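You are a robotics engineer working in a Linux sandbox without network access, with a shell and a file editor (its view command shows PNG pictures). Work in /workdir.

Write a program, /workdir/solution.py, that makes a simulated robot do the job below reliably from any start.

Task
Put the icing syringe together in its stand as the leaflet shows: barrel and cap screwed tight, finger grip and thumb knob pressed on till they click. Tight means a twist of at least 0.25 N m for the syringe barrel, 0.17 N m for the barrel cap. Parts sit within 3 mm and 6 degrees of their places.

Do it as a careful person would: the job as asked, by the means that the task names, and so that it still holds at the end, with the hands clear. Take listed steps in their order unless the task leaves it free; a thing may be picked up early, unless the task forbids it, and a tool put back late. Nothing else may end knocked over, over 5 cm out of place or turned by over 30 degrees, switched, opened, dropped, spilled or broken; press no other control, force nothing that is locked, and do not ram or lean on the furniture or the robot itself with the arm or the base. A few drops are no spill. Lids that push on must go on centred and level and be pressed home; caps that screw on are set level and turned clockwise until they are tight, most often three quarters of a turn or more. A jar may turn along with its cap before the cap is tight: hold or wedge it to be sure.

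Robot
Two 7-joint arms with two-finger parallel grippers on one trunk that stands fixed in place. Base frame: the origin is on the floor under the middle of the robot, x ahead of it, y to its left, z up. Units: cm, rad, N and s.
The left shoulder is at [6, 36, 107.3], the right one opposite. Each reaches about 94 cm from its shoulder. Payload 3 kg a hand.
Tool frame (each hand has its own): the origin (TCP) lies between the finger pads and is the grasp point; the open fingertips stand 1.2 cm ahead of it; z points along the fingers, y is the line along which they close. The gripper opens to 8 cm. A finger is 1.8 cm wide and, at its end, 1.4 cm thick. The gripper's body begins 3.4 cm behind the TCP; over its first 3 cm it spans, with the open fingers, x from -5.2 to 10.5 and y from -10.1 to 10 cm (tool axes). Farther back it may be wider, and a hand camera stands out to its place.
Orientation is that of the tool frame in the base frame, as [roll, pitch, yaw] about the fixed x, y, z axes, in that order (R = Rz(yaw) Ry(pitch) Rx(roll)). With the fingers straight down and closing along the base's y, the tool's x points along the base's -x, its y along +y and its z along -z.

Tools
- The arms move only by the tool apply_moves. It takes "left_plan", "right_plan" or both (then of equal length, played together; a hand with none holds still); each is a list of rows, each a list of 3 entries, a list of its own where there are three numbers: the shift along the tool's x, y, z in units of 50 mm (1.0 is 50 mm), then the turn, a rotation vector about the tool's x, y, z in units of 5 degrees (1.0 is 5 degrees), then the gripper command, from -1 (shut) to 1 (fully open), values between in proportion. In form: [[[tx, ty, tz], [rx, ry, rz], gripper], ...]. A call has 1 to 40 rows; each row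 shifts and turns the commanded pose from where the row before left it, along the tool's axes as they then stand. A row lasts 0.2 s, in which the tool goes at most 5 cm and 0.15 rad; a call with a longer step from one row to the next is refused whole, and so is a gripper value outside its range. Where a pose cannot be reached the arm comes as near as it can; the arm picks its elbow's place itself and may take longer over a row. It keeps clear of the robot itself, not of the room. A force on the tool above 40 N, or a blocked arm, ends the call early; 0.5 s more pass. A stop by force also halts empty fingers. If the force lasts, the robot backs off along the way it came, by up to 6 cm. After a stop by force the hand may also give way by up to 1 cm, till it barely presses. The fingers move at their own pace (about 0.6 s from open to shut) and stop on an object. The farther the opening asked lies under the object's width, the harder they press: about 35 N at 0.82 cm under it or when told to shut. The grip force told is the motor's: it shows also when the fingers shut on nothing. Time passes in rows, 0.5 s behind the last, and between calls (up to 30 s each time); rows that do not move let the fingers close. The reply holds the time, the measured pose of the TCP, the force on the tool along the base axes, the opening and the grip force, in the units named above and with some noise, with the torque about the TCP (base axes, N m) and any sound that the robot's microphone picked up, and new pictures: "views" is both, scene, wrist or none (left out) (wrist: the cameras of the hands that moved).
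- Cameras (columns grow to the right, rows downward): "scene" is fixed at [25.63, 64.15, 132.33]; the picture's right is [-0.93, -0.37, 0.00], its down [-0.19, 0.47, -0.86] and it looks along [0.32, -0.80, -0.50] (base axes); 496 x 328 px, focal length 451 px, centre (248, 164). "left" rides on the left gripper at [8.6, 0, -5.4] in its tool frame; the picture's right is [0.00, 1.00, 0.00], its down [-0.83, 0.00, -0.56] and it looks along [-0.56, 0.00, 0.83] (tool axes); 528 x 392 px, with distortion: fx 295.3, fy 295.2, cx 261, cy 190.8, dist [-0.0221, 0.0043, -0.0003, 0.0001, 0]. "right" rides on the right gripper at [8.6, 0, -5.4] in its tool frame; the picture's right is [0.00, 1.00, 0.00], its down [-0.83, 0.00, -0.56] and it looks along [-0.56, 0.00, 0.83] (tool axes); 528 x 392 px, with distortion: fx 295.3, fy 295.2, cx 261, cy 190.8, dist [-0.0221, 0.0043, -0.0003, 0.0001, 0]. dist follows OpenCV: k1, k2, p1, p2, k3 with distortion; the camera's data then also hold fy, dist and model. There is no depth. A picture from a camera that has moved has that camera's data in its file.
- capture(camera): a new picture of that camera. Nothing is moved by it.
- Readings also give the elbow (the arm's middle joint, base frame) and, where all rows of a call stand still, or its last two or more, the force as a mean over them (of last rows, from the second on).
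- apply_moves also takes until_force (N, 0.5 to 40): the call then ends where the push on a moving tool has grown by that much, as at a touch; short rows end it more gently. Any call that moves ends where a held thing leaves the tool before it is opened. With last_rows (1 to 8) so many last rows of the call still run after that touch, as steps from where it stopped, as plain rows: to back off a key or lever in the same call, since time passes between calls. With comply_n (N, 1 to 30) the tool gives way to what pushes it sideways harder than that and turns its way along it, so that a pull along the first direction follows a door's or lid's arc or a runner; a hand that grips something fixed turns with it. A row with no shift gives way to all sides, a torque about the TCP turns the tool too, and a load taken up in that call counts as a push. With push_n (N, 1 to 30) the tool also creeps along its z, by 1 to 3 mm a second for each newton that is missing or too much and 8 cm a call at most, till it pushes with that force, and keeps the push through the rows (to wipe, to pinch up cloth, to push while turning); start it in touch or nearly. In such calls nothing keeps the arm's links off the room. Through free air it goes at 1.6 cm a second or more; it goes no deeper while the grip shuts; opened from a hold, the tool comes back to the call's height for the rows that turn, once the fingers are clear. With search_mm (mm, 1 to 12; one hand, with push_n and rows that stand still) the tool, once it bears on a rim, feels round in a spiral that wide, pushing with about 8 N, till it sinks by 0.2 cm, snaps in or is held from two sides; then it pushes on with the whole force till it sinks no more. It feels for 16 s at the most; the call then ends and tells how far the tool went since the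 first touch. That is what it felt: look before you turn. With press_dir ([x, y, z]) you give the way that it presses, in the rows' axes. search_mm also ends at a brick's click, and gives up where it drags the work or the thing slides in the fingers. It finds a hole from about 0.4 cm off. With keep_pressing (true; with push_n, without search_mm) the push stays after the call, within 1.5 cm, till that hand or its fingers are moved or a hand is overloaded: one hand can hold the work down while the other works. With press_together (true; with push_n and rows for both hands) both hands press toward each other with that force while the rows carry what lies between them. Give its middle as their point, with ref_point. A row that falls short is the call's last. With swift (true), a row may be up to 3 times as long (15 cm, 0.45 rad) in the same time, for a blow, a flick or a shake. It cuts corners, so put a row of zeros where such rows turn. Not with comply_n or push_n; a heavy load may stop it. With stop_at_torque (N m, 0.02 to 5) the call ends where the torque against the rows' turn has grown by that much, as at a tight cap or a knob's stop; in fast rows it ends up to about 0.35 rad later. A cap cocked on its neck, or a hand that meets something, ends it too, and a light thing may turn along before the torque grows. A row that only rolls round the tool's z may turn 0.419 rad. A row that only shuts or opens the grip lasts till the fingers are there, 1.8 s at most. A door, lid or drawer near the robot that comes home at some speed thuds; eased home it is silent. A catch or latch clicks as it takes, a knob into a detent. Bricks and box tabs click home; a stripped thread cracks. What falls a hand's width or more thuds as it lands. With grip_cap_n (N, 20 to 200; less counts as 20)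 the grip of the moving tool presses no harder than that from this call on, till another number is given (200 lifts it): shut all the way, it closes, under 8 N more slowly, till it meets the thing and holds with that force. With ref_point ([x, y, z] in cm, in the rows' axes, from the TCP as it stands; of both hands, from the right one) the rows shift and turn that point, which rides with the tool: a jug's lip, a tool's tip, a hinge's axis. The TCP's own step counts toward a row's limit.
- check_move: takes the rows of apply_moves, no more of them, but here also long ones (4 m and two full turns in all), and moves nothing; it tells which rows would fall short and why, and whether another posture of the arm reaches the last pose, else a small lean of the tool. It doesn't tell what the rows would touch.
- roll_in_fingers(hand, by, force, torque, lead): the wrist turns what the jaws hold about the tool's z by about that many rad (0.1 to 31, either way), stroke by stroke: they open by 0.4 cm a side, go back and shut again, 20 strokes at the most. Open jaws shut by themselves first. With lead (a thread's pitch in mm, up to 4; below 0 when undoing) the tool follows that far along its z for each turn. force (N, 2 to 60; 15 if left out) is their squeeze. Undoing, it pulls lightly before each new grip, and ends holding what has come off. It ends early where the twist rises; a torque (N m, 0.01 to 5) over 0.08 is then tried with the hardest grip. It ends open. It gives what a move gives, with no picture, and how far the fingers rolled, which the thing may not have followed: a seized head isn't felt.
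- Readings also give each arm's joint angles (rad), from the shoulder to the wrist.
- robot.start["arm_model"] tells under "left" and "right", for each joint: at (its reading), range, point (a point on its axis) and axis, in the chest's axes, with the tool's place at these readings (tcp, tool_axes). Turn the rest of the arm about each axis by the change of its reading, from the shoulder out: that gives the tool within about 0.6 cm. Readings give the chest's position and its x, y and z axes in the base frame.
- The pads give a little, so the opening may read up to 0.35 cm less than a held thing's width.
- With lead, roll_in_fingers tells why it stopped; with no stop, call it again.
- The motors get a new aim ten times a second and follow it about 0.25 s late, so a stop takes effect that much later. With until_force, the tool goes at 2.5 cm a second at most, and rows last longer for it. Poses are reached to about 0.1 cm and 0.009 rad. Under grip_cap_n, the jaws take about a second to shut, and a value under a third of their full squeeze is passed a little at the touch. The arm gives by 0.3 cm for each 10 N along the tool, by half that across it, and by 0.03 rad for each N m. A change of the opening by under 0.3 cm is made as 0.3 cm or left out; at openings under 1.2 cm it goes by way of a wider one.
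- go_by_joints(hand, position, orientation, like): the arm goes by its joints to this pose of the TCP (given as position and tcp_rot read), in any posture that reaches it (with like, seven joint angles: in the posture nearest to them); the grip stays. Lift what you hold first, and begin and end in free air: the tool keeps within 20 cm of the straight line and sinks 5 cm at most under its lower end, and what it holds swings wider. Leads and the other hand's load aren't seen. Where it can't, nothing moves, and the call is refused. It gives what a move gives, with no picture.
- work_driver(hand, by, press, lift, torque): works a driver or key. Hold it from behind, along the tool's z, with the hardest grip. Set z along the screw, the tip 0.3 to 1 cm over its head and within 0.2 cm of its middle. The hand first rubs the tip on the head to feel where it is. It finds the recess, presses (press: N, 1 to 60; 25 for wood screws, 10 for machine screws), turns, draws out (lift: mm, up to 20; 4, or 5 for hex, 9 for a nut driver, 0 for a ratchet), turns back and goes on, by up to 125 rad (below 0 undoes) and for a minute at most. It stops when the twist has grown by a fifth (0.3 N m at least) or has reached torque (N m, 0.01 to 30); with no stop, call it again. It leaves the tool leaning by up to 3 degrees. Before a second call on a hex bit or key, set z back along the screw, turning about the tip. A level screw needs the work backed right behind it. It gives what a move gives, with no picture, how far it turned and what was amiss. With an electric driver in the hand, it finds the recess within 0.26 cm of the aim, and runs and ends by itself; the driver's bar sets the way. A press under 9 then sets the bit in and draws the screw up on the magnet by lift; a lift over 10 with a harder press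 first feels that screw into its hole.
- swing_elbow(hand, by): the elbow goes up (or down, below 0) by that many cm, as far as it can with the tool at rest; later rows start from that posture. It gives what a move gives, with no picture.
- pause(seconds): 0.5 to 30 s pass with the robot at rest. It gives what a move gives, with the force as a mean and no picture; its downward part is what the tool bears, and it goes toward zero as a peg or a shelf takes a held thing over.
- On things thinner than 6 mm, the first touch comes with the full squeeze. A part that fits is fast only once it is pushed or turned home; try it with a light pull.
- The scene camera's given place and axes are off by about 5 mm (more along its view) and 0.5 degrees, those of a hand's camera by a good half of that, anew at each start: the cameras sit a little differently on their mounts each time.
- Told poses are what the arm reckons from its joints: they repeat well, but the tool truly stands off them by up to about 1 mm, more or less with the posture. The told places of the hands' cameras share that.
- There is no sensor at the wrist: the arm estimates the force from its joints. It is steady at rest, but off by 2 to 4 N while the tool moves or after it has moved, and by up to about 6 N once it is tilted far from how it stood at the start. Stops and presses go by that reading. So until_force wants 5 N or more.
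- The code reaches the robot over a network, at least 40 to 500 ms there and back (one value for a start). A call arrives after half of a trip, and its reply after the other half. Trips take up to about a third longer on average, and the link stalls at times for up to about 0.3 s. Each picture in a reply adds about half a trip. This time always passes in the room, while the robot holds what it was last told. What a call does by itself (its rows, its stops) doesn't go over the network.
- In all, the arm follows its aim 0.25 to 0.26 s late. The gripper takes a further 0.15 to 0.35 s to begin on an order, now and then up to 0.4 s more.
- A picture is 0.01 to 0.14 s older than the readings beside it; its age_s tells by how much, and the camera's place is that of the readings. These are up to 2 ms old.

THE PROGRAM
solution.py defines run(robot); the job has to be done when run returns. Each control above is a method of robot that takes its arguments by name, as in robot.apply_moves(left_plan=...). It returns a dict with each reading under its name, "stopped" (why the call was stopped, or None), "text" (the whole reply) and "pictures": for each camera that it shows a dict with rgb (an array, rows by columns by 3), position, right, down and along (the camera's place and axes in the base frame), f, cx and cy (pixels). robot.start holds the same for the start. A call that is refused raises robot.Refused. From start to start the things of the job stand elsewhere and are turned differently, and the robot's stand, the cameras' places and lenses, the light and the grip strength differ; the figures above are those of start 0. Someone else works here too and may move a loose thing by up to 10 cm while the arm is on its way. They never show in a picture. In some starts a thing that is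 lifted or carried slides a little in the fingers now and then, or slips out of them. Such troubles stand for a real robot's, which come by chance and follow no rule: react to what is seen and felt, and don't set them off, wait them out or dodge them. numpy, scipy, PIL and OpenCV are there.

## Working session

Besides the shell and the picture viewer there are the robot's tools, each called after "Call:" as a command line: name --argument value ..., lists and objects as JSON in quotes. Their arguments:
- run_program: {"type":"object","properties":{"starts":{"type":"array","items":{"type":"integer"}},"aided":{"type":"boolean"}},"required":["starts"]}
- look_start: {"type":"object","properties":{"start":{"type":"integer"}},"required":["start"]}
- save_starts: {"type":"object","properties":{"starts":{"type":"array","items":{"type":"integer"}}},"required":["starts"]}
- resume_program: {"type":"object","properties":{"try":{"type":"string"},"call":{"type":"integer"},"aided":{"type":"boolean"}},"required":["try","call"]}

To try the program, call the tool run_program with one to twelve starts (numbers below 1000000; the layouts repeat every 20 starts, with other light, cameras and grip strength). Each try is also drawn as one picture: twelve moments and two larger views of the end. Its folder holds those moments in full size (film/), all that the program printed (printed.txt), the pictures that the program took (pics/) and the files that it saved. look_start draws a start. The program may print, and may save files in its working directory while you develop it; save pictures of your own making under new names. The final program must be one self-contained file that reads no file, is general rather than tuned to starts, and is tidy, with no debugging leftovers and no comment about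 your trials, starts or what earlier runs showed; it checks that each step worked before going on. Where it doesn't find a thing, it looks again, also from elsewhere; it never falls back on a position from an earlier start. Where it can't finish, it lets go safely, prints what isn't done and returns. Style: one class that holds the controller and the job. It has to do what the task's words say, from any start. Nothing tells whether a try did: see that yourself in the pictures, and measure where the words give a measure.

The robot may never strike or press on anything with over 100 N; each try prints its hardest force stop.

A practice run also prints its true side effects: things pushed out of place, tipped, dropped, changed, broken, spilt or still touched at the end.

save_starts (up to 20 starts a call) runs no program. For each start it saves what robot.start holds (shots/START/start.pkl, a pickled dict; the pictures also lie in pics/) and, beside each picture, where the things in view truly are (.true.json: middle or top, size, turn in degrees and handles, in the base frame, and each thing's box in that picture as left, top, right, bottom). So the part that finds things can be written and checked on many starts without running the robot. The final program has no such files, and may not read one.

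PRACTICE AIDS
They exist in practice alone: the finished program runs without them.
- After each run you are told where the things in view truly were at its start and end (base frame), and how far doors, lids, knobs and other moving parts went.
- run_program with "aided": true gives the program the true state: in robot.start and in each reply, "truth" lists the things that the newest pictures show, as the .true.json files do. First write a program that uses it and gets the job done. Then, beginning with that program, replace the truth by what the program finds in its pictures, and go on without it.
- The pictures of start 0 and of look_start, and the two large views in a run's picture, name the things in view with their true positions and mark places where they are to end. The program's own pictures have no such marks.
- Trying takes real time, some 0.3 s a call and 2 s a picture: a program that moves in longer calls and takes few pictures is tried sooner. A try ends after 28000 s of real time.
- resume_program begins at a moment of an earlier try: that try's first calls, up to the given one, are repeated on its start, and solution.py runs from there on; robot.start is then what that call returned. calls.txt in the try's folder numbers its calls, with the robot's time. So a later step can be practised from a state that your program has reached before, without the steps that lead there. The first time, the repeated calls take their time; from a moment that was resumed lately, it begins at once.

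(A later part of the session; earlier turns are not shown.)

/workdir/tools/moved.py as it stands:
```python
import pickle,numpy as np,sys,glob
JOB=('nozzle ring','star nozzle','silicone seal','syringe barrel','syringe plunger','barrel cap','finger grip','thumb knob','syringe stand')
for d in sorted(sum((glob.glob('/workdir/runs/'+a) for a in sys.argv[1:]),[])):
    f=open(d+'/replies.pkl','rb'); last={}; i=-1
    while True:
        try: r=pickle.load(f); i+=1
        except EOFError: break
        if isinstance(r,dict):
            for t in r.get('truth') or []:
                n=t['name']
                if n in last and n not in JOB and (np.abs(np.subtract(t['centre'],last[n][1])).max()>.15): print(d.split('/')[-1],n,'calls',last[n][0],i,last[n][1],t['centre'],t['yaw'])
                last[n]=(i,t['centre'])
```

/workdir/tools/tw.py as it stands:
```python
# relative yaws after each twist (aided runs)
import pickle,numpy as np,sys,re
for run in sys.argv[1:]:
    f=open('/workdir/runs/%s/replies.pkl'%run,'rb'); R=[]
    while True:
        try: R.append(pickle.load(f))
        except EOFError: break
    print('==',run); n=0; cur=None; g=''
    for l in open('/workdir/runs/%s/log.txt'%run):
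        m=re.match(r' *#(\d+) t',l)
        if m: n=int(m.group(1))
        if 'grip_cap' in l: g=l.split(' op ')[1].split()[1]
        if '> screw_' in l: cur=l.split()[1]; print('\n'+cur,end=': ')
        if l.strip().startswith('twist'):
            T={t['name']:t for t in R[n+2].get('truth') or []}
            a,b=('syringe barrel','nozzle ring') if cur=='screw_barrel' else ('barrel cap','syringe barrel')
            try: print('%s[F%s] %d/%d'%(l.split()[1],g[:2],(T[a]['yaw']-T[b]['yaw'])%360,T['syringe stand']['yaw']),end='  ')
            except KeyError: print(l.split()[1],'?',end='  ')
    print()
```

```bash
cd /workdir; sed -n 264,450p src/5_job.py
```

```text
        if found:
            self.things[name] = max(found, key=lambda thing: thing.score)
            self.complete(name, views)
        return bool(found)

    def search_seat(self, name, views):
        reach = min(PARTS[name].mouth - PARTS[name].seat, 3) + 1.6
        return search_stand(name, views, self.others(name), self.seat_pose(name, 0), reach)

    def complete(self, name, views):
        """What the outline alone does not tell: that a thing rests on the table, where the barrel's top end is, and
        how the seal's holder lies."""
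        thing, holder, resting = self.things[name], self.things.get('holder'), rested(self.things[name], RESTING)
        shift, swing = difference(thing, resting.pose)
        if thing.slack is not RESTING and abs(shift[2]) < 0.9 and swing < 6:
            fit([resting], views, self.others(name))
            thing = self.things[name] = resting if resting.match > thing.match - 0.05 else thing
        if name == 'barrel' and lies(thing):
            thing = self.things[name] = slid_home(thing, views, self.others(name))
        if name == 'barrel' and barrel_upside(thing, views, self.others(name)) < -1:
            thing.pose = thing.pose @ frame((0, 0, 10), turn(X, 180))
        if name == 'seal' and thing.pose[2, 2] < 0:
            thing.pose = thing.pose @ frame((0, 0, 0.6), turn(X, 180))
        if name == 'seal' and abs(middle_of(thing)[2] - 0.3 - TABLE - PEG_HEIGHT) < 0.4:
            if not holder or np.linalg.norm((apply(holder.pose, -HOLDER_PEG * X) - thing.pose[:3, 3])[:2]) > 1:
                self.things['holder'] = find_holder(thing, views, self.others('holder'))

    def find(self, name):
        """Looks for a thing whose place is not known: round the hand, then over the whole table."""
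        self.things.pop(name, None)
        if not self.load:
            self.openings[self.hand] = 8.0
        below = self.tool()[:3, 3] * (1, 1, 0) + TABLE * Z
        views = self.look_round(below, 42 if self.load else 34, 3)
        self.review(views)
        if self.search(name, views, SURE, below, MOVED) or self.search(name, views):
            return
        if self.load:
            self.set_down()
        views += self.sweep()
        self.review(views)
        if not self.search(name, views):
            raise RuntimeError(f'the {name} is not to be seen')

    def inspect(self, name):
        """Looks at a thing anew, from near and from three sides."""
        middle = middle_of(self.things[name])
        self.use('left' if middle[1] > 0 else 'right')
        self.openings[self.hand] = 8.0
        views = self.look_round(middle, 22, 3)
        self.review(views, but=name)
        if not self.search(name, views, FAIR, middle, MOVED, 1.5 * SURE):
            self.find(name)

    def review(self, views, but=None):
        """Checks the things that these views show well, and looks anew for those that are no longer in their places."""
        gone = []
        for name, thing in self.things.items():
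            if name not in ('holder', but):
                trial = altered(thing)
                fit([trial], views, self.others(name), (3, 1.5))
                if trial.shown > 0.7 and trial.match < 0.8 * FAIR:
                    gone.append(name)
        for name in gone:
            self.search(name, views, SURE, middle_of(self.things[name]), MOVED)

    def track(self, name, views):
        """Measures a thing in close views; tells whether it was where it had been thought to be."""
        thing = self.things[name]
        before = thing.pose
        fit([thing], views, self.others(name), (7, 4.5, 3, 2, 1.5, 1, 0.8))
        if thing.match < FAIR:
            if not self.search(name, views, FAIR + 0.04, middle_of(thing), MOVED):
                self.find(name)
                return False
        elif thing.match < SURE:
            self.search(name, views, thing.match + 0.08, middle_of(thing), 4)
        self.complete(name, views)
        self.review(views, but=name)
        thing = self.things[name]
        thing.pose = aligned(thing.pose, before, LOOKS[name][1])
        shift, swing = difference(thing, before)
        return np.linalg.norm(shift) < 0.8 and swing < 17

    def check_hold(self, views):
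        """Measures how the load sits in the fingers, for it may have slid or swung."""
        load, views, trials = self.load, [from_tool(view) for view in views], []
        downward, model = unit(-self.tool()[2, :3] * (1, 0, 1)), HELD_SHAPES[load.name]
        if load.name == 'seal':  # it is soft, and may be squashed between the fingers
            across, squash = load.hold[1, :3], max(0, 1 - self.reading('opening') / 3.85)
            model = shape([solid @ (np.eye(3) - squash * np.outer(across, across)) for solid in model.solids])
        for swing, slide in product((0, 12, -12, 25, -25), (0, 0.35, 0.7, 1.2)):
            pose = frame(slide * downward, turn(Y, swing)) @ load.hold
            trials.append(make_thing(load.name, pose, GRIPPED, model))
            fit(trials[-1:], views, (), (6, 4, 3, 2, 1.5, 1))
        best = max(trials, key=lambda trial: trial.match + 0.06 * (trial is trials[0]))
        best.pose = aligned(best.pose, load.hold, LOOKS[load.name][1])
        shift, swing = difference(best, load.hold)
        if best.match > FAIR and (np.linalg.norm(shift) > 0.22 or swing > 2.5):
            load.hold = best.pose

    def survey(self):
        """Finds the table, the leaflets and the parts, and measures how the cameras sit on the hands."""
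        self.hand = 'right'
        self.use('left')
        views = self.sweep()
        for camera in self.cameras.values():
            camera.wood = wood_chroma([v for v in views if v.camera is camera])
        self.map_room(views)
        if not self.search('stand', views, 0.2):
            self.find('stand')
        for name in ('ring', 'cap', 'knob'):
            self.search(name, views, 0.2)
        close = []
        for hand in ('right', 'left'):
            self.use(hand)
            close += self.look_round(self.things['stand'].pose[:3, 3] + 4 * Z, 23, 3)
        marks = {name: rested(thing, PINNED) for name, thing in self.things.items() if abs(thing.pose[2, 2]) > 0.99}
        cameras = list(self.cameras.values())
        for _ in range(2):
            fit(list(marks.values()), views + close, self.leaflets, (5, 4, 3, 2, 1.5, 1, 0.8), cameras)
        if marks['stand'].match < 0.9 * SURE:
            raise RuntimeError('the views of the stand do not agree')
        self.things = {'stand': altered(marks['stand'], slack=RESTING)}
        for name in ('ring', 'cap', 'knob', 'barrel', 'plunger', 'grip', 'nozzle', 'seal'):
            self.search(name, views)
        self.map_room(views)

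    def map_room(self, views):
        """The table's top, and a height map of what is not part of the job: leaflets, wall and clutter."""
        wood, seen = wood_cells(views)
        self.table, self.leaflets = table_top(wood), find_leaflets(views, wood, seen)
        heights = cv2.morphologyEx(height_map(self.leaflets), cv2.MORPH_CLOSE, np.ones((3, 3)))
        for leaflet in self.leaflets:
            heights[map_cells(leaflet.pose[:3, 3] + 7.25 * X)[0]:] = TABLE + 100
        known = widened(height_map(self.things.values(), heights), 2)[map_cells(CELLS)] > TABLE + 1
        clutter = (cv2.erode(self.table.astype(np.uint8), np.ones((5, 5))) > 0) & seen & (wood < 0.4) & ~known
        for height in np.arange(1.5, 12, 1.5):
            cells = map_cells(CELLS[clutter])
            heights[cells] = np.maximum(heights[cells], TABLE + height + 0.5)
            clutter &= wood_cells(views, height)[0] < 0.4
        self.backdrop = heights

    # ------------------------------------------------------------ taking parts up

    def grasp_grid(self, name, density):
        """Slants off a part's axis, spins about it, and offsets along the fingers; at a density above 0, scattered."""
        period = LOOKS[name][1]
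        spins = np.arange(0, 360, period) if period else heading(self.things[name].pose[2]) + np.arange(0, 360, 15)
        grid = np.array(list(product(range(-165, 181, 15), spins, [0])) * max(1, density * (40 if period else 6)))
        return (grid + (density > 0) * self.chance.uniform(-1, 1, grid.shape) * (7.5, 0 if period else 7.5, 0.2)).T

    def grasps(self, name, density):
        """The ways to pinch a part across its axis from above, cheapest first.
        For a tight spot (density above 0) more of them are tried, with the fingers less open, and also askew: the part
        then turns into line as they close."""
        thing, maps, found = self.things[name], self.maps([name]), []
        slants, spins, backs = self.grasp_grid(name, density)
        skews, gap = ((0, 10, -10, 20, -20), 0.9) if density else ((0,), FINGER_GAP)
        for (kind, (height, behind, width)), skew in product(enumerate(PARTS[name].holds), skews):
            opening = width / np.cos(np.radians(skew)) + 1.9 * np.tan(np.radians(abs(skew))) + gap
            flats, cloud = 30 if name == 'ring' and width < CORNERS else 0, hand_cloud(opening)
            axes = turn(Z, spins + flats) @ turn(Y, slants) @ DOWN
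            grasps = frame(height * Z, axes) @ frame(np.outer(behind + backs, -Z))
            poses = spun(thing.pose @ grasps, apply(thing.pose, height * Z), skew)
            index = np.flatnonzero((poses[:, 2, 2] < -0.3) & (abs(poses[:, 2, 1]) < 0.55))
            index = index[clearance(poses[index], cloud, maps[:1]) > 0][:150 * max(1, density)]
            index = index[~brushes(poses[index], opening, thing)]
            for hand in SIDE:
                costs = self.rate(hand, poses[index], cloud, maps) + 0.3 * (hand != self.hand)
                costs += 6 * abs(poses[index, 2, 1]) + 2 * (1 + poses[index, 2, 2]) + abs(skew) / 20
                found += [Record(hand=hand, approach=np.linalg.inv(thing.pose) @ poses[i], opening=opening, cost=cost,
                                 hold=np.linalg.inv(grasps[i]), kind=kind, slant=abs(slants[i]), width=width,
                                 rest=None, shift=None) for i, cost in zip(index, costs) if cost < np.inf]
        return sorted(found, key=lambda grasp: grasp.cost)

    def seat_pose(self, name, spin):
        """Where a part belongs, turned by spin about the stand's axis."""
        stand, spec = self.things['stand'].pose, PARTS[name]
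        return frame((*apply(stand, 6 * Z)[:2], TABLE + spec.seat), turn(Z, heading(stand[:3, 0]) + spin))

    def seat_spin(self, name, hand, hold, width):
        """The best turn at which a hand can put in a part held like this, and its cost."""
        spins, spec = np.arange(0, 360, LOOKS[name][1] or 15), PARTS[name]
        if name == 'grip':  # its wings go across two flats, as near as can be to the way the leaflet shows them
            spins = spins + 60 * round((90 - heading(self.things['stand'].pose[:3, 0])) / 60)
        poses = raised(self.seat_pose(name, spins), max(1, spec.short)) @ np.linalg.inv(hold)
```

```bash
cd /workdir; sed -n 450,632p src/5_job.py
```

```text
        poses = raised(self.seat_pose(name, spins), max(1, spec.short)) @ np.linalg.inv(hold)
        cloud, maps = hand_cloud(width + FINGER_GAP), self.maps(['stand', name])
        cost = self.rate(hand, poses, cloud, maps, 170 if name in self.turned else 0)
        cost += self.rate(hand, raised(poses, spec.mouth - spec.seat + 1.5), cloud, maps)
        cost[clearance(poses, cloud, [widened(height_map([self.things['stand']]), 0.25)]) == 0] = np.inf
        return spins[cost.argmin()], cost.min() / 2

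    def open_room(self, name):
        """For each cell: how far it lies from things other than this one, and how far from the table's edge."""
        taken = self.maps([name], [0.25])[0][map_cells(CELLS)] > TABLE + 0.2
        return [cv2.distanceTransform(free.astype(np.uint8), cv2.DIST_L2, 5) * CELL for free in (~taken, self.table)]

    def free_spots(self, name):
        """Places on the table with room round them, near the stand, and what each costs."""
        room, inland = self.open_room(name)
        stand = self.things['stand'].pose[:2, 3] if 'stand' in self.things else self.tool()[:2, 3]
        score = np.minimum(room, 9) + np.minimum(inland, 10) - 0.1 * np.linalg.norm(CELLS - stand, axis=-1)
        score -= 6 * ramp(CELLS[..., 0], 55, 75)
        score[(room < 4) | (inland < 4)] = -9
        return [(CELLS[cell], (score.max() - score[cell]) / 3) for cell in peaks(score, 6, 6) if score[cell] > -9]

    def rest_pose(self, name, hand, hold, width, tilt, spots, may_brush=False):
        """The best pose in which a hand can let go of a part held like this, and its cost. The part is tilted so about
        the fingers' line; it may fall the last bit, and farther where it is to stand on its edge."""
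        if not spots:
            return None, np.inf
        leans = turn(Y, [tilt, -tilt] if tilt else [0]) @ turn(Z, 90 - heading(hold[1]))
        axes = (turn(Z, np.arange(0, 360, 20))[:, None] @ leans).reshape(-1, 3, 3)
        model, falls = SHAPES[name], (0, 1, 2) if tilt > 90 else (0, 0.3)
        shifts = np.c_[-(axes @ model.middle)[:, :2], np.full(len(axes), TABLE - (model.skin @ axes[0, 2]).min())]
        rests = np.concatenate([frame(shifts + (*spot, fall), axes) for (spot, _), fall in product(spots, falls)])
        poses = rests @ np.linalg.inv(hold)
        cost = self.rate(hand, poses, hand_cloud(width + FINGER_GAP), self.maps([name]))
        cost += np.repeat([extra + 3 * fall for (_, extra), fall in product(spots, falls)], len(axes))
        cost += (tilt >= 90) * 2 * self.chance.random(len(cost))  # so that a pose that is of no use is not taken twice
        for i in np.argsort(cost)[:8]:
            if may_brush or not brushes(poses[[i]], width + FINGER_GAP, make_thing(name, rests[i]))[0]:
                return rests[i], cost[i]
        return None, np.inf

    def direct_grasp(self, name, grasps):
        """The best of these grasps that serves to put the part in, if any."""
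        best, least = None, np.inf
        for grasp in sorted(grasps, key=lambda grasp: grasp.cost + grasp.slant / 15):
            cost = grasp.cost + grasp.slant / 15
            if grasp.kind == 0 and grasp.slant <= PARTS[name].slant + 1 and cost < least:
                cost += self.seat_spin(name, grasp.hand, grasp.hold, grasp.width)[1]
                best, least = (grasp, cost) if cost < least else (best, least)
        return best

    def relay_grasp(self, name, grasps):
        """The best of these grasps that serves to set the part down, at the first of its tilts that can be had."""
        best, least, spots = None, np.inf, self.free_spots(name)
        for tilt in PARTS[name].tilts:
            for grasp in grasps[:20]:
                if grasp.cost < least:
                    cost = grasp.cost + self.rest_pose(name, grasp.hand, grasp.hold, grasp.width, tilt, spots)[1]
                    best, least = (altered(grasp, rest=tilt), cost) if cost < least else (best, least)
            if best:
                return best

    def plan_grasp(self, name):
        """The grasp to take: one to put the part in with, or else one to set it down in a better pose."""
        for density in (0, 1, 5):
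            kinds = {}
            for grasp in self.grasps(name, density):
                kinds.setdefault((grasp.hand, grasp.kind, round(heading(grasp.hold[::2, 2]) / 15)), grasp)
            grasps = list(kinds.values())
            best = self.direct_grasp(name, grasps) or self.relay_grasp(name, grasps)
            if best:
                return best

    def lanes(self, name):
        """Shifts that would bring a part into the open, and what each costs; the best first.
        A part that lies goes rather along its axis, and a squat one so that it tips onto its bottom."""
        thing, (bare, wide), inland = self.things[name], self.maps([name], [0, 0.75]), self.open_room(name)[1]
        points, middle, axis, lanes = apply(thing.pose, thing.shape.skin[::4]), middle_of(thing), thing.pose[:3, 2], []
        for bearing, length in product(heading(axis) + np.arange(0, 360, 15), (3, 5, 8, 11)):
            ahead = turn(Z, bearing)[:, 0]
            way = points + np.arange(1, length + 1)[:, None, None] * ahead
            blocked = (way[..., 2] + 0.3 < bare[map_cells(way)]).mean(1).max()
            if blocked < 0.15 and inland[table_cells(way[-1])].min() > 2:
                grasps = pointing_down(middle + length * ahead + Z, np.arange(0, 360, 30))
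                crowded = 1 - clearance(grasps, hand_cloud(5)[::3], [wide]).mean()
                askew = 1 + ahead @ axis if PARTS[name].tilts is SQUAT else 1 - abs(ahead @ axis)
                lanes.append((length * ahead, 8 * crowded + 20 * blocked + 2 * askew * lies(thing) + 0.1 * length))
        return sorted(lanes, key=lambda lane: lane[1])

    def fingertip_spots(self, thing, ahead, drags, count):
        """Random spots behind a part, or just over its top, from which a fingertip can move it; and their run-ups."""
        points, middle, draw = apply(thing.pose, thing.shape.skin), middle_of(thing), self.chance.uniform
        if drags:
            top = points[points[:, 2] > points[:, 2].max() - 0.15]
            return self.chance.choice(top, count) + 0.45 * Z, np.zeros(count)
        aside, tall = np.cross(Z, ahead), np.ptp(points[:, 2])
        behind, gaps = ((points - middle) @ ahead)[abs((points - middle) @ aside) < 1.8].min(), draw(1.2, 3.2, count)
        spots = middle + np.outer(behind - gaps, ahead) + np.outer(draw(-0.7, 0.7, count), aside)
        tips_over = PARTS[thing.name].tilts is SQUAT and lies(thing)
        heights = 0.6 * tall if tips_over else draw(0, 0.6 * tall if tall < 5 else 1, count)
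        spots[:, 2] = points[:, 2].min() + 0.2 + heights
        return spots, gaps - 0.7

    def plan_shove(self, name):
        """The best way to get a part into the open with the shut fingers, or with the lower of the open ones:
        pushed from behind, or else dragged by its top."""
        thing, maps, best, count = self.things[name], self.maps([name]), Record(cost=np.inf), 600
        for (shift, extra), opening, drags in product(self.lanes(name), (0, 8), (False, True)):
            extra, cloud = extra + opening / 8 + 5 * drags, hand_cloud(opening)
            if extra + 3 > best.cost:
                continue
            leans = self.chance.normal(0, 0.4, (count, 3)) * (1, 1, 0)
            axes = exp(leans) @ turn(Z, self.chance.uniform(0, 360, count)) @ DOWN
            spots, runups = self.fingertip_spots(thing, unit(shift), drags, count)
            poses, ways = frame(spots - lowest_tip(axes, opening), axes), shift + np.outer(runups, unit(shift))
            index = np.flatnonzero(clearance(raised(poses, -0.6 * drags), cloud[::4], maps[:1]))[:80]
            index = index[~brushes(poses[index], opening, thing)]
            for hand in SIDE if len(index) else ():
                cost = extra + 2 * np.linalg.norm(leans[index], axis=1)
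                for share in (0, 0.5, 1):
                    cost += self.rate(hand, frame(share * ways[index]) @ poses[index], cloud, maps) / 3
                if cost.min() < best.cost:
                    i = index[cost.argmin()]
                    best = Record(hand=hand, approach=np.linalg.inv(thing.pose) @ poses[i], opening=opening,
                                  shift=ways[i], drags=drags, cost=cost.min())
        if best.cost == np.inf:
            raise RuntimeError(f'there is no way to get at the {name}')
        return best

    def reach_for(self, name):
        """Brings the fingers round a part, or up to one that has to be pushed first. Returns the plan and its goal."""
        for round_ in range(6):
            for needed in ('stand', name):
                if needed not in self.things:
                    self.find(needed)
            plan, thing = self.plan_grasp(name), self.things[name]
            if not plan and not round_:
                self.inspect(name)
                continue
            plan = plan or self.plan_shove(name)
            self.use(plan.hand)
            self.openings[self.hand] = min(plan.opening, 8.0)
            if self.track(name, self.look_twice(raised(thing.pose @ plan.approach, 8), middle_of(thing))):
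                goal = self.things[name].pose @ plan.approach
                if clearance(goal[None], self.cloud(), self.maps([name], [0]))[0]:
                    break
        else:
            raise RuntimeError(f'the {name} is not where it seemed to be')
        self.settle(raised(goal, 2.5 if plan.shift is None else 6))
        self.descend(goal, 7)
        if np.linalg.norm((self.tool() - goal)[:3, 3]) > 0.3:
            raise RuntimeError(f'the fingers met something on their way to the {name}')
        return plan, goal

    def shove(self, name, plan):
        start = self.tool()
        if plan.drags:
            self.descend(raised(start, -0.8), 5)
            self.push(self.rows(self.line(self.tool(), frame(plan.shift) @ self.tool(), 0.6)), 5)
        else:
            self.descend(frame(plan.shift) @ start, 12)
            self.move(self.line(self.tool(), frame(-0.3 * unit(plan.shift)) @ self.tool(), 1))
        self.things[name].pose = frame(0.8 * (self.tool() - start)[:3, 3] * (1, 1, 0)) @ self.things[name].pose
        self.rise(7)

    def pick(self, name):
        """Takes a part up; returns the tilt at which it has to be set down first, or None."""
        for _ in range(4):
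            plan, goal = self.reach_for(name)
            if plan.shift is None:
                break
            self.shove(name, plan)
        else:
            raise RuntimeError(f'the {name} stays in a tight spot')
        if name == 'seal' and (self.failures or name in self.carried):  # the fingertips must go right down beside it
            self.descend(raised(goal, -0.35), 5, 0.08)
        self.close_on(plan.width, PARTS[name].squeeze, PARTS[name].shut)
        miss = (np.linalg.inv(goal) @ self.tool())[:3, 3] * (1, 0, 1)
        self.load = Record(name=name, width=plan.width, hold=frame(-miss) @ plan.hold)
        self.carried.add(name)
        del self.things[name]
        self.rise(3)
        return plan.rest
```

```bash
cd /workdir; cat src/4_arm.py; cat src/1_geometry.py
```

```text
# ---------------------------------------------------------------- room for the arm

SIDE = {'left': 1, 'right': -1}
DOWN = np.diag([-1.0, 1, -1])
CAMERA_PLACE, CAMERA_AXIS = np.array([8.6, 0, -5.4]), np.array([-0.56, 0, 0.83])
MAP_CORNER, MAP_CELL, MAP_SIZE = np.array([15.0, -70.0]), 0.25, (360, 640)
MARGINS = (0.25, 0.75, 1.25, 2.25)


def make_arm(start, hand):
    model, chest = start['arm_model'][hand], np.array(start['chest position'])
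    return Record(side=SIDE[hand], zero=np.array(model['at']), limits=np.array(model['range']),
                  points=np.array(model['point']) + chest, axes=unit(np.array(model['axis'])),
                  tool=frame(np.array(model['tcp']) + chest, square(model['tool_axes'])))


def forward(arm, joints):
    """For rows of joint angles: the tool's poses, and the joints' points and axes."""
    pose, points, axes = frame(np.zeros((len(joints), 3))), [], []
    for point, axis, change in zip(arm.points, arm.axes, (joints - arm.zero).T):
        points.append(pose[:, :3, :3] @ point + pose[:, :3, 3])
        axes.append(pose[:, :3, :3] @ axis)
        spin = exp(change[:, None] * axis)
        pose = pose @ frame(point - spin @ point, spin)
    return pose @ arm.tool, np.stack(points, 1), np.stack(axes, 1)


def postures(arm, joints, start, goals):
    """Follows the straight ways from one stance to many by damped least squares.
    Returns for each goal the joint angles, what is still missing, and points along the wrist and the forearm."""
    joints = np.tile(joints, (len(goals), 1))
    for share in np.minimum(np.arange(2, 27) // 2 / 8, 1):
        poses, (tool, points, axes) = pose_of(start + share * (goals - start)), forward(arm, joints)
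        error = np.c_[(poses - tool)[:, :3, 3] / 30, log(poses[:, :3, :3] @ tool[:, :3, :3].swapaxes(1, 2))]
        slope = np.concatenate([np.cross(axes, tool[:, None, :3, 3] - points) / 30, axes], 2)
        step = (slope @ np.linalg.solve(slope.swapaxes(1, 2) @ slope + 0.002 * np.eye(6), error[..., None]))[..., 0]
        joints = np.clip(joints + step / np.maximum(1, abs(step).max(1, keepdims=True) / 0.4), *arm.limits.T)
    elbow, wrist = points[:, 3], points[:, 4]
    bar = wrist - 8.5 * arm.side * axes[:, 5]  # the forearm's bar lies on the inner side of the wrist
    links = np.concatenate([np.linspace(wrist, elbow, 8), np.linspace(bar, (wrist + elbow) / 2, 4)])
    return joints, np.linalg.norm(error, axis=1), links


def wrist_room(arm, joints):
    """How far the last joint can still roll the tool clockwise, and how far back."""
    room = np.degrees([joints[..., 6] - arm.limits[6, 0], arm.limits[6, 1] - joints[..., 6]])
    return room[::-1] if arm.axes[6] @ arm.tool[:3, 2] > 0 else room


def stance(arm, poses):
    """Poses as position, lean from the vertical (two parts of a rotation vector) and yaw within the wrist's range."""
    ahead = poses[..., :3, 2]
    lean = unit(np.cross(-Z, ahead)) * np.arccos(np.clip(-ahead[..., 2:], -1, 1))
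    level = exp(-lean) @ poses[..., :3, :3]
    centre = heading((poses[..., :3, 3] - arm.points[0]).T) - 45 * arm.side
    yaw = centre + wrap(heading(-level[..., 0].T) - centre)
    return np.concatenate([poses[..., :3, 3], lean[..., :2], np.radians(yaw)[..., None]], -1)


def pose_of(stances):
    return frame(stances[..., :3], exp(stances[..., [3, 4, 4]] * (1, 1, 0)) @ exp(stances[..., 5:] * Z) @ DOWN)


def paced(corners, step):
    """Stances along a chain of corners, after the first, a row apart: at most step cm or a small turn."""
    change = np.diff(corners, axis=0)
    shifts, turns = np.linalg.norm(change[:, :3], axis=1), np.linalg.norm(change[:, 3:5], axis=1) + abs(change[:, 5])
    at = np.r_[0, np.cumsum(np.maximum(shifts / step, turns / 0.135) + 1e-9)]
    return np.column_stack([np.interp(np.linspace(0, at[-1], int(at[-1]) + 2)[1:], at, column) for column in corners.T])


def arch(heights, slope):
    """The lowest curve over these heights that rises and falls once, by at most slope from each to the next."""
    steps = np.arange(len(heights))
    heights = (heights - slope * abs(steps[:, None] - steps)).max(1)
    return np.minimum(np.maximum.accumulate(heights), np.maximum.accumulate(heights[::-1])[::-1])


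def pointing_down(position, yaw, tilt=0):
    """Tool pose: at yaw 0 the camera is on the robot's side; a tilt above 0 points the fingers away from it."""
    return frame(position, turn(Z, yaw) @ turn(Y, -np.asarray(tilt, float)) @ DOWN)


def raised(poses, by):
    return frame((0, 0, by)) @ poses


def spun(poses, point, degrees):
    """Poses turned about the vertical through a point."""
    return frame(point, turn(Z, degrees)) @ frame(-np.asarray(point)) @ poses


def map_cells(points):
    index = ((points[..., :2] - MAP_CORNER) / MAP_CELL + 0.5).astype(np.int32)
    return index[..., 0].clip(0, MAP_SIZE[0] - 1), index[..., 1].clip(0, MAP_SIZE[1] - 1)


def height_map(things, under=None):
    heights = np.full(MAP_SIZE, TABLE, np.float32) if under is None else under.copy()
    for thing in things:
        points = apply(thing.pose, thing.shape.skin)
        np.maximum.at(heights, map_cells(points), points[:, 2])
    return heights


def widened(heights, margin):
    """The map with everything that stands on the table grown by a margin."""
    size = 2 * int(round(margin / MAP_CELL)) + 1
    grown = cv2.dilate(heights, cv2.getStructuringElement(cv2.MORPH_ELLIPSE, (size, size)))
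    return np.where(grown > TABLE + 0.05, grown + margin, np.float32(TABLE + 0.05))


@lru_cache
def hand_cloud(opening):
    solids = hand_solids(opening)
    return np.concatenate([skin(solids[:2], 0.45), skin(solids[2:6], 0.9), skin(solids[6:], 1.4)]).astype(np.float32)


def lowest_tip(axes, opening):
    """For each of the tool's orientations: where the lowest spot of the lower finger's end lies from the TCP.
    Shut fingers count as one."""
    corners = np.array(list(product((-0.95, 0.95), (opening / 2 if opening else -1.45, opening / 2 + 1.45), [1.2])))
    corners = (corners * np.where(axes[:, 2, 1, None, None] > 0, (1, -1, 1), 1)) @ axes.swapaxes(1, 2)
    lowest = corners[..., 2].min(1)
    weights = np.exp(4 * (lowest[:, None] - corners[..., 2]))[..., None]
    return np.c_[(weights * corners[..., :2]).sum(1) / weights.sum(1), lowest]


def headroom(poses, cloud, maps):
    """For each map and each pose: how far the cloud stays above the map."""
    room = np.zeros((len(maps), len(poses)))
    for first in range(0, len(poses), 100):
        part = poses[first:first + 100].astype(np.float32)
        points = cloud @ part[:, :3, :3].swapaxes(1, 2) + part[:, None, :3, 3]
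        cells = map_cells(points)
        room[:, first:first + 100] = [(points[..., 2] - heights[cells]).min(1) for heights in maps]
    return room


def clearance(poses, cloud, maps):
    """For each pose, how many of the maps the cloud stays above."""
    return (headroom(poses, cloud, maps) > 0).sum(0)


def link_room(links, heights):
    """For each posture: how far the wrist and the forearm stay above a map."""
    return (links[..., 2] - 6.5 - cv2.dilate(heights, np.ones((45, 45)))[map_cells(links)]).min(0)


def brushes(poses, opening, thing):
    """For each pose: whether the hand would touch a thing on its way down to it."""
    points = apply(thing.pose, thing.shape.skin[::3])
    points = (points - np.arange(0, 5, 0.4)[:, None, None] * Z).reshape(-1, 3).astype(np.float32)
    boxes = np.float32([(solid.min((0, 1)) - 0.12, solid.max((0, 1)) + 0.12) for solid in hand_solids(opening)[:6]])
    touched = []
    for pose in np.float32(poses):
        local = np.ascontiguousarray(((points - pose[:3, 3]) @ pose[:3, :3]).T)
        touched.append(any(((local > low) & (local < high)).all(0).any() for low, high in boxes[..., None]))
    return np.array(touched, bool)
"""Puts the icing syringe together in its stand.

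The hand cameras find the parts by colour and measure them by fitting shape models to their edges. Grasps and paths
are chosen against a height map of the table. Each step is checked by height, force, sound and picture, and is done
again where it failed. Units: cm, N, N m; angles in degrees unless they come from the robot.
"""
from functools import lru_cache
from itertools import product
from types import SimpleNamespace as Record

import cv2
import numpy as np
from scipy.spatial.transform import Rotation

cv2.setNumThreads(1)

TABLE = 74.0
X, Y, Z = np.eye(3)


# ---------------------------------------------------------------- frames

def unit(v):
    return v / np.maximum(np.linalg.norm(v, axis=-1, keepdims=True), 1e-9)


def turn(axis, degrees):
    """Rotation matrix (or matrices) about a unit axis."""
    return Rotation.from_rotvec(np.multiply.outer(np.radians(degrees), axis)).as_matrix()


def exp(vector):
    return Rotation.from_rotvec(vector).as_matrix()


def log(matrix):
    return Rotation.from_matrix(matrix).as_rotvec()


def frame(position=(0, 0, 0), axes=np.eye(3)):
    """Pose matrix (or matrices) from a position and axes."""
    position, axes = np.asarray(position, float), np.asarray(axes)
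    pose = np.tile(np.eye(4), np.broadcast_shapes(position.shape[:-1], axes.shape[:-2]) + (1, 1))
    pose[..., :3, :3], pose[..., :3, 3] = axes, position
    return pose


def apply(pose, points):
    return points @ pose[:3, :3].T + pose[:3, 3]


def square(columns):
    """The rotation matrix nearest to three rounded axes."""
    u, _, v = np.linalg.svd(np.array(columns, float).T)
    return u @ v


def angle(a, b):
    return np.degrees(np.arccos(np.clip(np.dot(unit(a), unit(b)), -1, 1)))


def heading(v):
    return np.degrees(np.arctan2(v[1], v[0]))


def wrap(degrees, period=360):
    return (degrees + period / 2) % period - period / 2


def aligned(pose, like, period):
    """The pose of a thing that looks the same after each period (0: after any turn), turned nearest to another."""
    spin = heading(like[:3, 0] @ pose[:3, :3])
    return pose @ frame(axes=turn(Z, period * round(spin / period) if period else spin))


def ramp(value, low, high):
    return np.clip((value - low) / (high - low), 0, 1)


# ---------------------------------------------------------------- shapes
# A solid is a grid of vertices, closed both ways: a row for each corner of its profile, a column for each step round.

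def lathe(profile, place=np.eye(4), steps=36):
    """Solid of revolution from (radius, height) corners; a third entry makes that corner a hexagon."""
    a = np.arange(steps) * 2 * np.pi / steps
    hexagon, circle = 1 / np.cos((a + np.pi / 6) % (np.pi / 3) - np.pi / 6), 2 / (1 + np.cos(np.pi / steps))
    radii = [max(r, 1e-3) * (hexagon if flats else circle) for r, _, *flats in profile]
    return apply(place, np.array([np.c_[r * np.cos(a), r * np.sin(a), np.full(steps, corner[1])]
                                  for r, corner in zip(radii, profile)]))


def prism(corners, x0, x1, pieces=1):
    """Solid with a cross-section of (y, z) corners, drawn out along x."""
    corners = np.array(corners, float)
    loop = np.concatenate([np.linspace(a, b, pieces, endpoint=False) for a, b in zip(corners, np.roll(corners, -1, 0))])
    hub = loop.mean(0) + 1e-3 * (loop - loop.mean(0))
    rows = [(x0, hub)] + [(x, loop) for x in np.linspace(x0, x1, pieces + 1)] + [(x1, hub)]
    return np.array([np.c_[np.full(len(loop), x), section] for x, section in rows])


def block(x0, x1, y0, y1, z0, z1):
    return prism([(y0, z0), (y1, z0), (y1, z1), (y0, z1)], x0, x1)


def faces(solids):
    return np.concatenate([np.stack([v, np.roll(v, -1, 1), np.roll(v, (-1, -1), (0, 1)), np.roll(v, -1, 0)], 2)
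                           .reshape(-1, 4, 3) for v in solids])


def skin(solids, gap):
    """Points on the surface, about gap apart."""
    points = []
    for a, b, c, d in faces(solids):
        s, t = (np.linspace(0, 1, int(max(np.linalg.norm(p), np.linalg.norm(q)) / gap) + 2)[:, None]
                for p, q in ((b - a, c - d), (d - a, c - b)))
        points.append(((a + s * (b - a))[:, None] * (1 - t) + (d + s * (c - d))[:, None] * t).reshape(-1, 3))
    points = np.concatenate(points)
    return points[np.unique(np.round(points / gap * 1.3).astype(int), axis=0, return_index=True)[1]]


def shape(solids, gap=0.45):
    """What the picture fit needs of a thing: faces, and points along its edges with the two normals there."""
    starts, ends, normals = [], [], []
    for v in solids:
        right, up = np.roll(v, -1, 1), np.roll(v, -1, 0)
        normal = unit(np.cross(np.roll(right, -1, 0) - v, up - right))
        for end, beside in ((right, np.roll(normal, 1, 0)), (up, np.roll(normal, 1, 1))):
            edge = (np.linalg.norm(end - v, axis=-1) > 0.06) & ((normal * beside).sum(-1) < 0.9999)
            starts.append(v[edge]), ends.append(end[edge]), normals.append(np.stack([normal, beside], 2)[edge])
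    starts, ends, normals = map(np.concatenate, (starts, ends, normals))
    count = np.ceil(np.linalg.norm(ends - starts, axis=1) / gap).astype(int)
    edge = np.repeat(np.arange(len(count)), count)
    along = ((ends - starts) / count[:, None])[edge]
    at = starts[edge] + along * (np.concatenate([np.arange(n) for n in count]) + 0.5)[:, None]
    surface = skin(solids, 0.225)
    middle = (surface.min(0) + surface.max(0)) / 2
    return Record(solids=solids, faces=faces(solids), at=at, along=along, normals=normals[edge],
                  sharp=normals[edge].prod(1).sum(1) < 0.87, skin=surface, middle=middle,
                  radius=np.linalg.norm(surface - middle, axis=1).max())


def hand_solids(opening):
    """The hand in the tool frame: two fingers, body, box, camera, its stalk, and the wrist."""
    finger = np.array([(0, 1.2), (0, -0.6), (1, -2.2), (1, -3.4), (2.7, -3.4), (2.7, -2.2), (1.45, 0), (1.45, 1.2)])
    finger = finger + (opening / 2, 0)
    return [prism(finger, -0.95, 0.95), prism(finger[::-1] * (-1, 1), -0.95, 0.95),
            block(-2.2, 2.2, -10.2, 10.2, -15, -3.4), block(-5.3, -2.2, -1.7, 1.7, -8, -4.2),
            block(7.3, 10.8, -1.5, 1.5, -8.2, -4.4), block(2.2, 9, -1.5, 1.5, -11, -7),
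            lathe([(0, -28), (6, -28), (6, -15), (4.6, -11), (0, -11)], steps=12)]


HEX = True
HOLDER_PEG, PEG_HEIGHT = 3.6, 4.1  # how far the seal's peg is from the holder's middle; how high the seal lies on it
SOLIDS = {
    'stand': [lathe([(0, 0), (5.8, 0), (5.8, 0.85), (5.55, 1.15), (0, 1.15)]),
              lathe([(1.4, 5), (3.7, 5), (3.7, 6.5), (2.75, 6.5, HEX), (2.55, 6.3, HEX), (2.55, 5.6, HEX),
                     (1.4, 5.6)])],
    'ring': [lathe([(1.05, 0), (2.5, 0, HEX), (2.5, 2.1, HEX), (2.2, 2.1), (2.05, 1.95), (2.05, 0.33), (1.05, 0.33)])],
    'nozzle': [lathe([(0, 0), (0.5, 0), (0.96, 3), (1.95, 3), (1.95, 3.2), (1.04, 3.2), (1.04, 5.65), (0.8, 5.65),
                      (0.8, 2.5), (0, 2.5)])],
    'seal': [lathe([(1.23, 0.02), (1.95, 0.02), (1.95, 0.58), (1.23, 0.58)])],
    'barrel': [lathe([(1.72, 0), (1.97, 0), (1.97, 1), (1.89, 1.3), (1.89, 8.7), (1.97, 9), (1.97, 10), (1.72, 10)])],
    'plunger': [lathe([(0, 0), (1.6, 0), (1.6, 1.7), (0.5, 1.7), (0.5, 12.45), (0.35, 12.45), (0.35, 13.45),
                       (0, 13.45)])],
    'cap': [lathe([(2.05, 0), (2.5, 0), (2.5, 1.58), (1, 1.58), (1, 2.75), (0.57, 2.75), (0.57, 1.2), (2.05, 1.2)])],
    'grip': [lathe([(1.04, 0), (1.5, 0), (1.5, 1.15), (1.04, 1.15)])] +
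            [lathe([(1.03, -0.4), (1.31, -0.4), (1.31, 0.4), (1.03, 0.4)], frame((x, 0, 1.32), turn(X, 90)), 24)
             for x in (-2.62, 2.62)],
    'knob': [lathe([(0.37, 0), (1.4, 0), (1.4, 1.45), (0.7, 1.72), (0, 1.8), (0, 1), (0.37, 1)])],
    'rod': [lathe([(0, -3), (0.5, -3), (0.5, -1), (0.35, -1), (0.35, 0), (0, 0)])],
    'holder': [block(-6.5, 6.5, -3, 3, 0, 3.6),
               lathe([(1.2, 3.6), (1.25, 3.6), (1.25, 3.61), (1.2, 3.61)], frame(HOLDER_PEG * X)),
               lathe([(0, 3.6), (1.5, 3.6), (1.5, 4.1), (1.1, 4.1), (1.1, 4.4), (0, 4.4)], frame(-HOLDER_PEG * X))],
    'leaflet': [prism([(-7.25, 0), (7.25, 0), (7.25, 28.7)], -21, 21, 10)],
}
```

```bash
cd /workdir; cat tools/rp.py; cat tools/ov.sh; ls runs | tail -20; sed -n 1,60p runs/034_start69/log.txt | cut -c1-200
```

```text
import pickle,numpy as np,sys
f=open('/workdir/runs/%s/replies.pkl'%sys.argv[1],'rb'); R=[]
while True:
    try: R.append(pickle.load(f))
    except EOFError: break
h=sys.argv[2]
for i in range(int(sys.argv[3]),int(sys.argv[4])+1):
    r=R[i]
    if isinstance(r,dict) and 'left_position' in r:
        print(i,r['time'],r[h+'_position'],np.round(r[h+'_tcp_rot'],2).tolist(),'q',np.round(r[h+'_joint angles'],2).tolist(),'F',r[h+'_wrist_force'],'M',r[h+'_wrist_torque'],r[h+'_opening'],[l[:250] for l in r['text'].split('\n') if not l.startswith(('left_','right_','time','chest')) and l.strip()][:3] if len(sys.argv)>5 else '')
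cd /workdir; for r in runs/$1_*; do echo == $r; grep -e '!!' -e CRASH -e END -e shove -e '> find' -e 'press_with' $r/log.txt | cut -c1-150; cat $r/printed.txt; done; python tools/moved.py "$1_*"; python tools/tw.py $(cd runs; ls -d $1_*) | grep -v '^$' | sed 's/\[F[0-9]*\]//g'
031_start45
031_start46
031_start47
031_start49
032_start46
032_start47
032_start50
032_start55
033_start60
033_start62
033_start63
033_start64
033_start65
033_start75
034_start61
034_start66
034_start67
034_start68
034_start69
034_start70
> survey t0 cpu1 #0 right
 #5 picture 1
 #8 picture 2
 #11 picture 3
 #14 picture 4
 #19 picture 5
 #22 picture 6
 #25 picture 7
 #28 picture 8
 search True stand at [56.56, -1.15, 76.91] tilt 0.1 yaw 95.3 m 0.40 sh 1.00 | true [56.6, -1.1, 77.2] t0 y-86 (1.6s)
 search True ring at [41.58, 11.67, 74.78] tilt 0.0 yaw 124.7 m 0.48 sh 1.00 | true [41.8, 11.7, 75.1] t0 y126 (7.3s)
 search True cap at [58.77, -12.91, 75.47] tilt 0.0 yaw 24.4 m 0.48 sh 1.00 | true [58.6, -12.6, 75.4] t0 y-157 (6.6s)
 search True knob at [47.29, -10.03, 74.9] tilt 0.0 yaw -5.7 m 0.52 sh 1.00 | true [47.2, -9.8, 74.9] t0 y-176 (2.7s)
 #31 picture 9
 #34 picture 10
 #37 picture 11
 #42 picture 12
 #45 picture 13
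 #48 picture 14
 search True ring at [41.88, 11.73, 75.07] tilt 0.0 yaw 66.2 m 0.63 sh 1.00 | true [41.8, 11.7, 75.1] t0 y126 (2.2s)
 search True cap at [58.69, -12.56, 75.33] tilt 0.0 yaw -0.2 m 0.65 sh 1.00 | true [58.6, -12.6, 75.4] t0 y-157 (3.1s)
 search True knob at [47.19, -9.77, 74.89] tilt 0.0 yaw -2.2 m 0.73 sh 1.00 | true [47.2, -9.8, 74.9] t0 y-176 (1.4s)
 search True barrel at [44.8, -0.82, 75.96] tilt 90.0 yaw 21.9 m 0.63 sh 1.00 | true [44.7, -0.9, 76.0] t90 y112 (2.3s)
 search True plunger at [39.25, -26.81, 80.75] tilt 0.0 yaw -11.1 m 0.66 sh 1.00 | true [39.2, -26.8, 80.7] t0 y-50 (1.7s)
 search True grip at [47.02, -20.3, 75.31] tilt 0.0 yaw 166.4 m 0.76 sh 1.00 | true [47.0, -20.3, 75.3] t0 y-14 (1.7s)
 search True nozzle at [70.75, 22.82, 76.86] tilt 0.0 yaw 3.9 m 0.59 sh 1.00 | true [70.7, 22.8, 76.8] t0 y171 (3.0s)
 search True seal at [52.77, 21.61, 78.39] tilt 0.0 yaw -1.4 m 0.79 sh 1.00 | true [52.7, 21.6, 78.4] t0 y-86 (1.5s)
left [0.24, -0.07, -0.35] [-0.18, 0.15, 0.16]
right [-0.15, 0.09, 0.25] [-0.31, 0.39, -0.16]
> mount ring t90 cpu40 #48 left
 > pick ring t90 cpu40 #48 left
  plan left kind 0 slant 0 op 6.2 cost 0.6 rest None (0.2s)
  #51 picture 15
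  #54 picture 16
  track True ring at [41.87, 11.68, 75.09] tilt 0.0 yaw 65.8 m 0.65 sh 1.00 | true [41.8, 11.7, 75.1] t0 y126 (0.1s)
  #56 t124 {'until_force': 7} [41.93, 11.72, 76.43] F [2.3, -1.5, 2.3] op 6.19 0.0  
  #57 t126 {'grip_cap_n': 30} [41.93, 11.69, 76.42] F [-0.2, -1.3, 2.0] op 4.95 28.7  
 > insert ring t128 cpu40 #58 left
  #61 picture 17
  #64 picture 18
  hold change [0.0, 0.0, 0.0] [0.0, 0.0, 0.0] m0 0.54 max 0.54 ring at [56.65, -1.1, 84.01] tilt 0.3 yaw 93.5 m 1.00 sh 0.00 | true [56.7, -1.1, 84.0] t0 y154
  track True stand at [56.65, -1.12, 77.27] tilt 0.0 yaw 93.7 m 0.58 sh 0.74 | true [56.6, -1.1, 77.2] t0 y-86 (0.1s)
  #66 t140 {'until_force': 8} [56.71, -1.1, 82.04] F [0.7, 0.3, 2.2] op 4.95 29.3 stopped in row 6 (left hand): touch 
  height_over_seat 0.06 
  height_over_seat 0.06 
> confirm ring t143 cpu41 #68 left
 #71 picture 19
 #74 picture 20
 track True stand at [56.7, -1.11, 77.88] tilt 0.1 yaw 93.8 m 0.61 sh 1.00 | true [56.6, -1.1, 77.2] t0 y-86 (0.1s)
 is_home True [0.01, -0.01, 0.02] ring at [56.72, -1.13, 80.67] tilt 0.2 yaw 94.0 m 0.65 sh 0.91 | true [56.7, -1.1, 80.7] t0 y154
 is_home True [0.01, -0.01, 0.02] ring at [56.72, -1.13, 80.67] tilt 0.2 yaw 94.0 m 0.65 sh 0.91 | true [56.7, -1.1, 80.7] t0 y154
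mounted ring ([56.7, -1.1, 80.7], 0, [79.6, 81.7])
> mount nozzle t151 cpu41 #74 left
 > pick nozzle t151 cpu41 #74 left
  plan left kind 0 slant 53 op 3.0 cost 7.7 rest None (1.0s)
  #77 picture 21
  #80 picture 22
  track True nozzle at [70.72, 22.74, 76.93] tilt 0.0 yaw 3.9 m 0.61 sh 1.00 | true [70.7, 22.8, 76.8] t0 y171 (0.0s)
  #82 t166 {'until_force': 7} [69.94, 22.76, 79.86] F [-0.2, -1.1, 4.3] op 3.1 0.0  
  #83 t167 {'grip_cap_n': 25} [69.94, 22.75, 79.86] F [-0.4, -0.5, 3.9] op 2.09 24.5  
```

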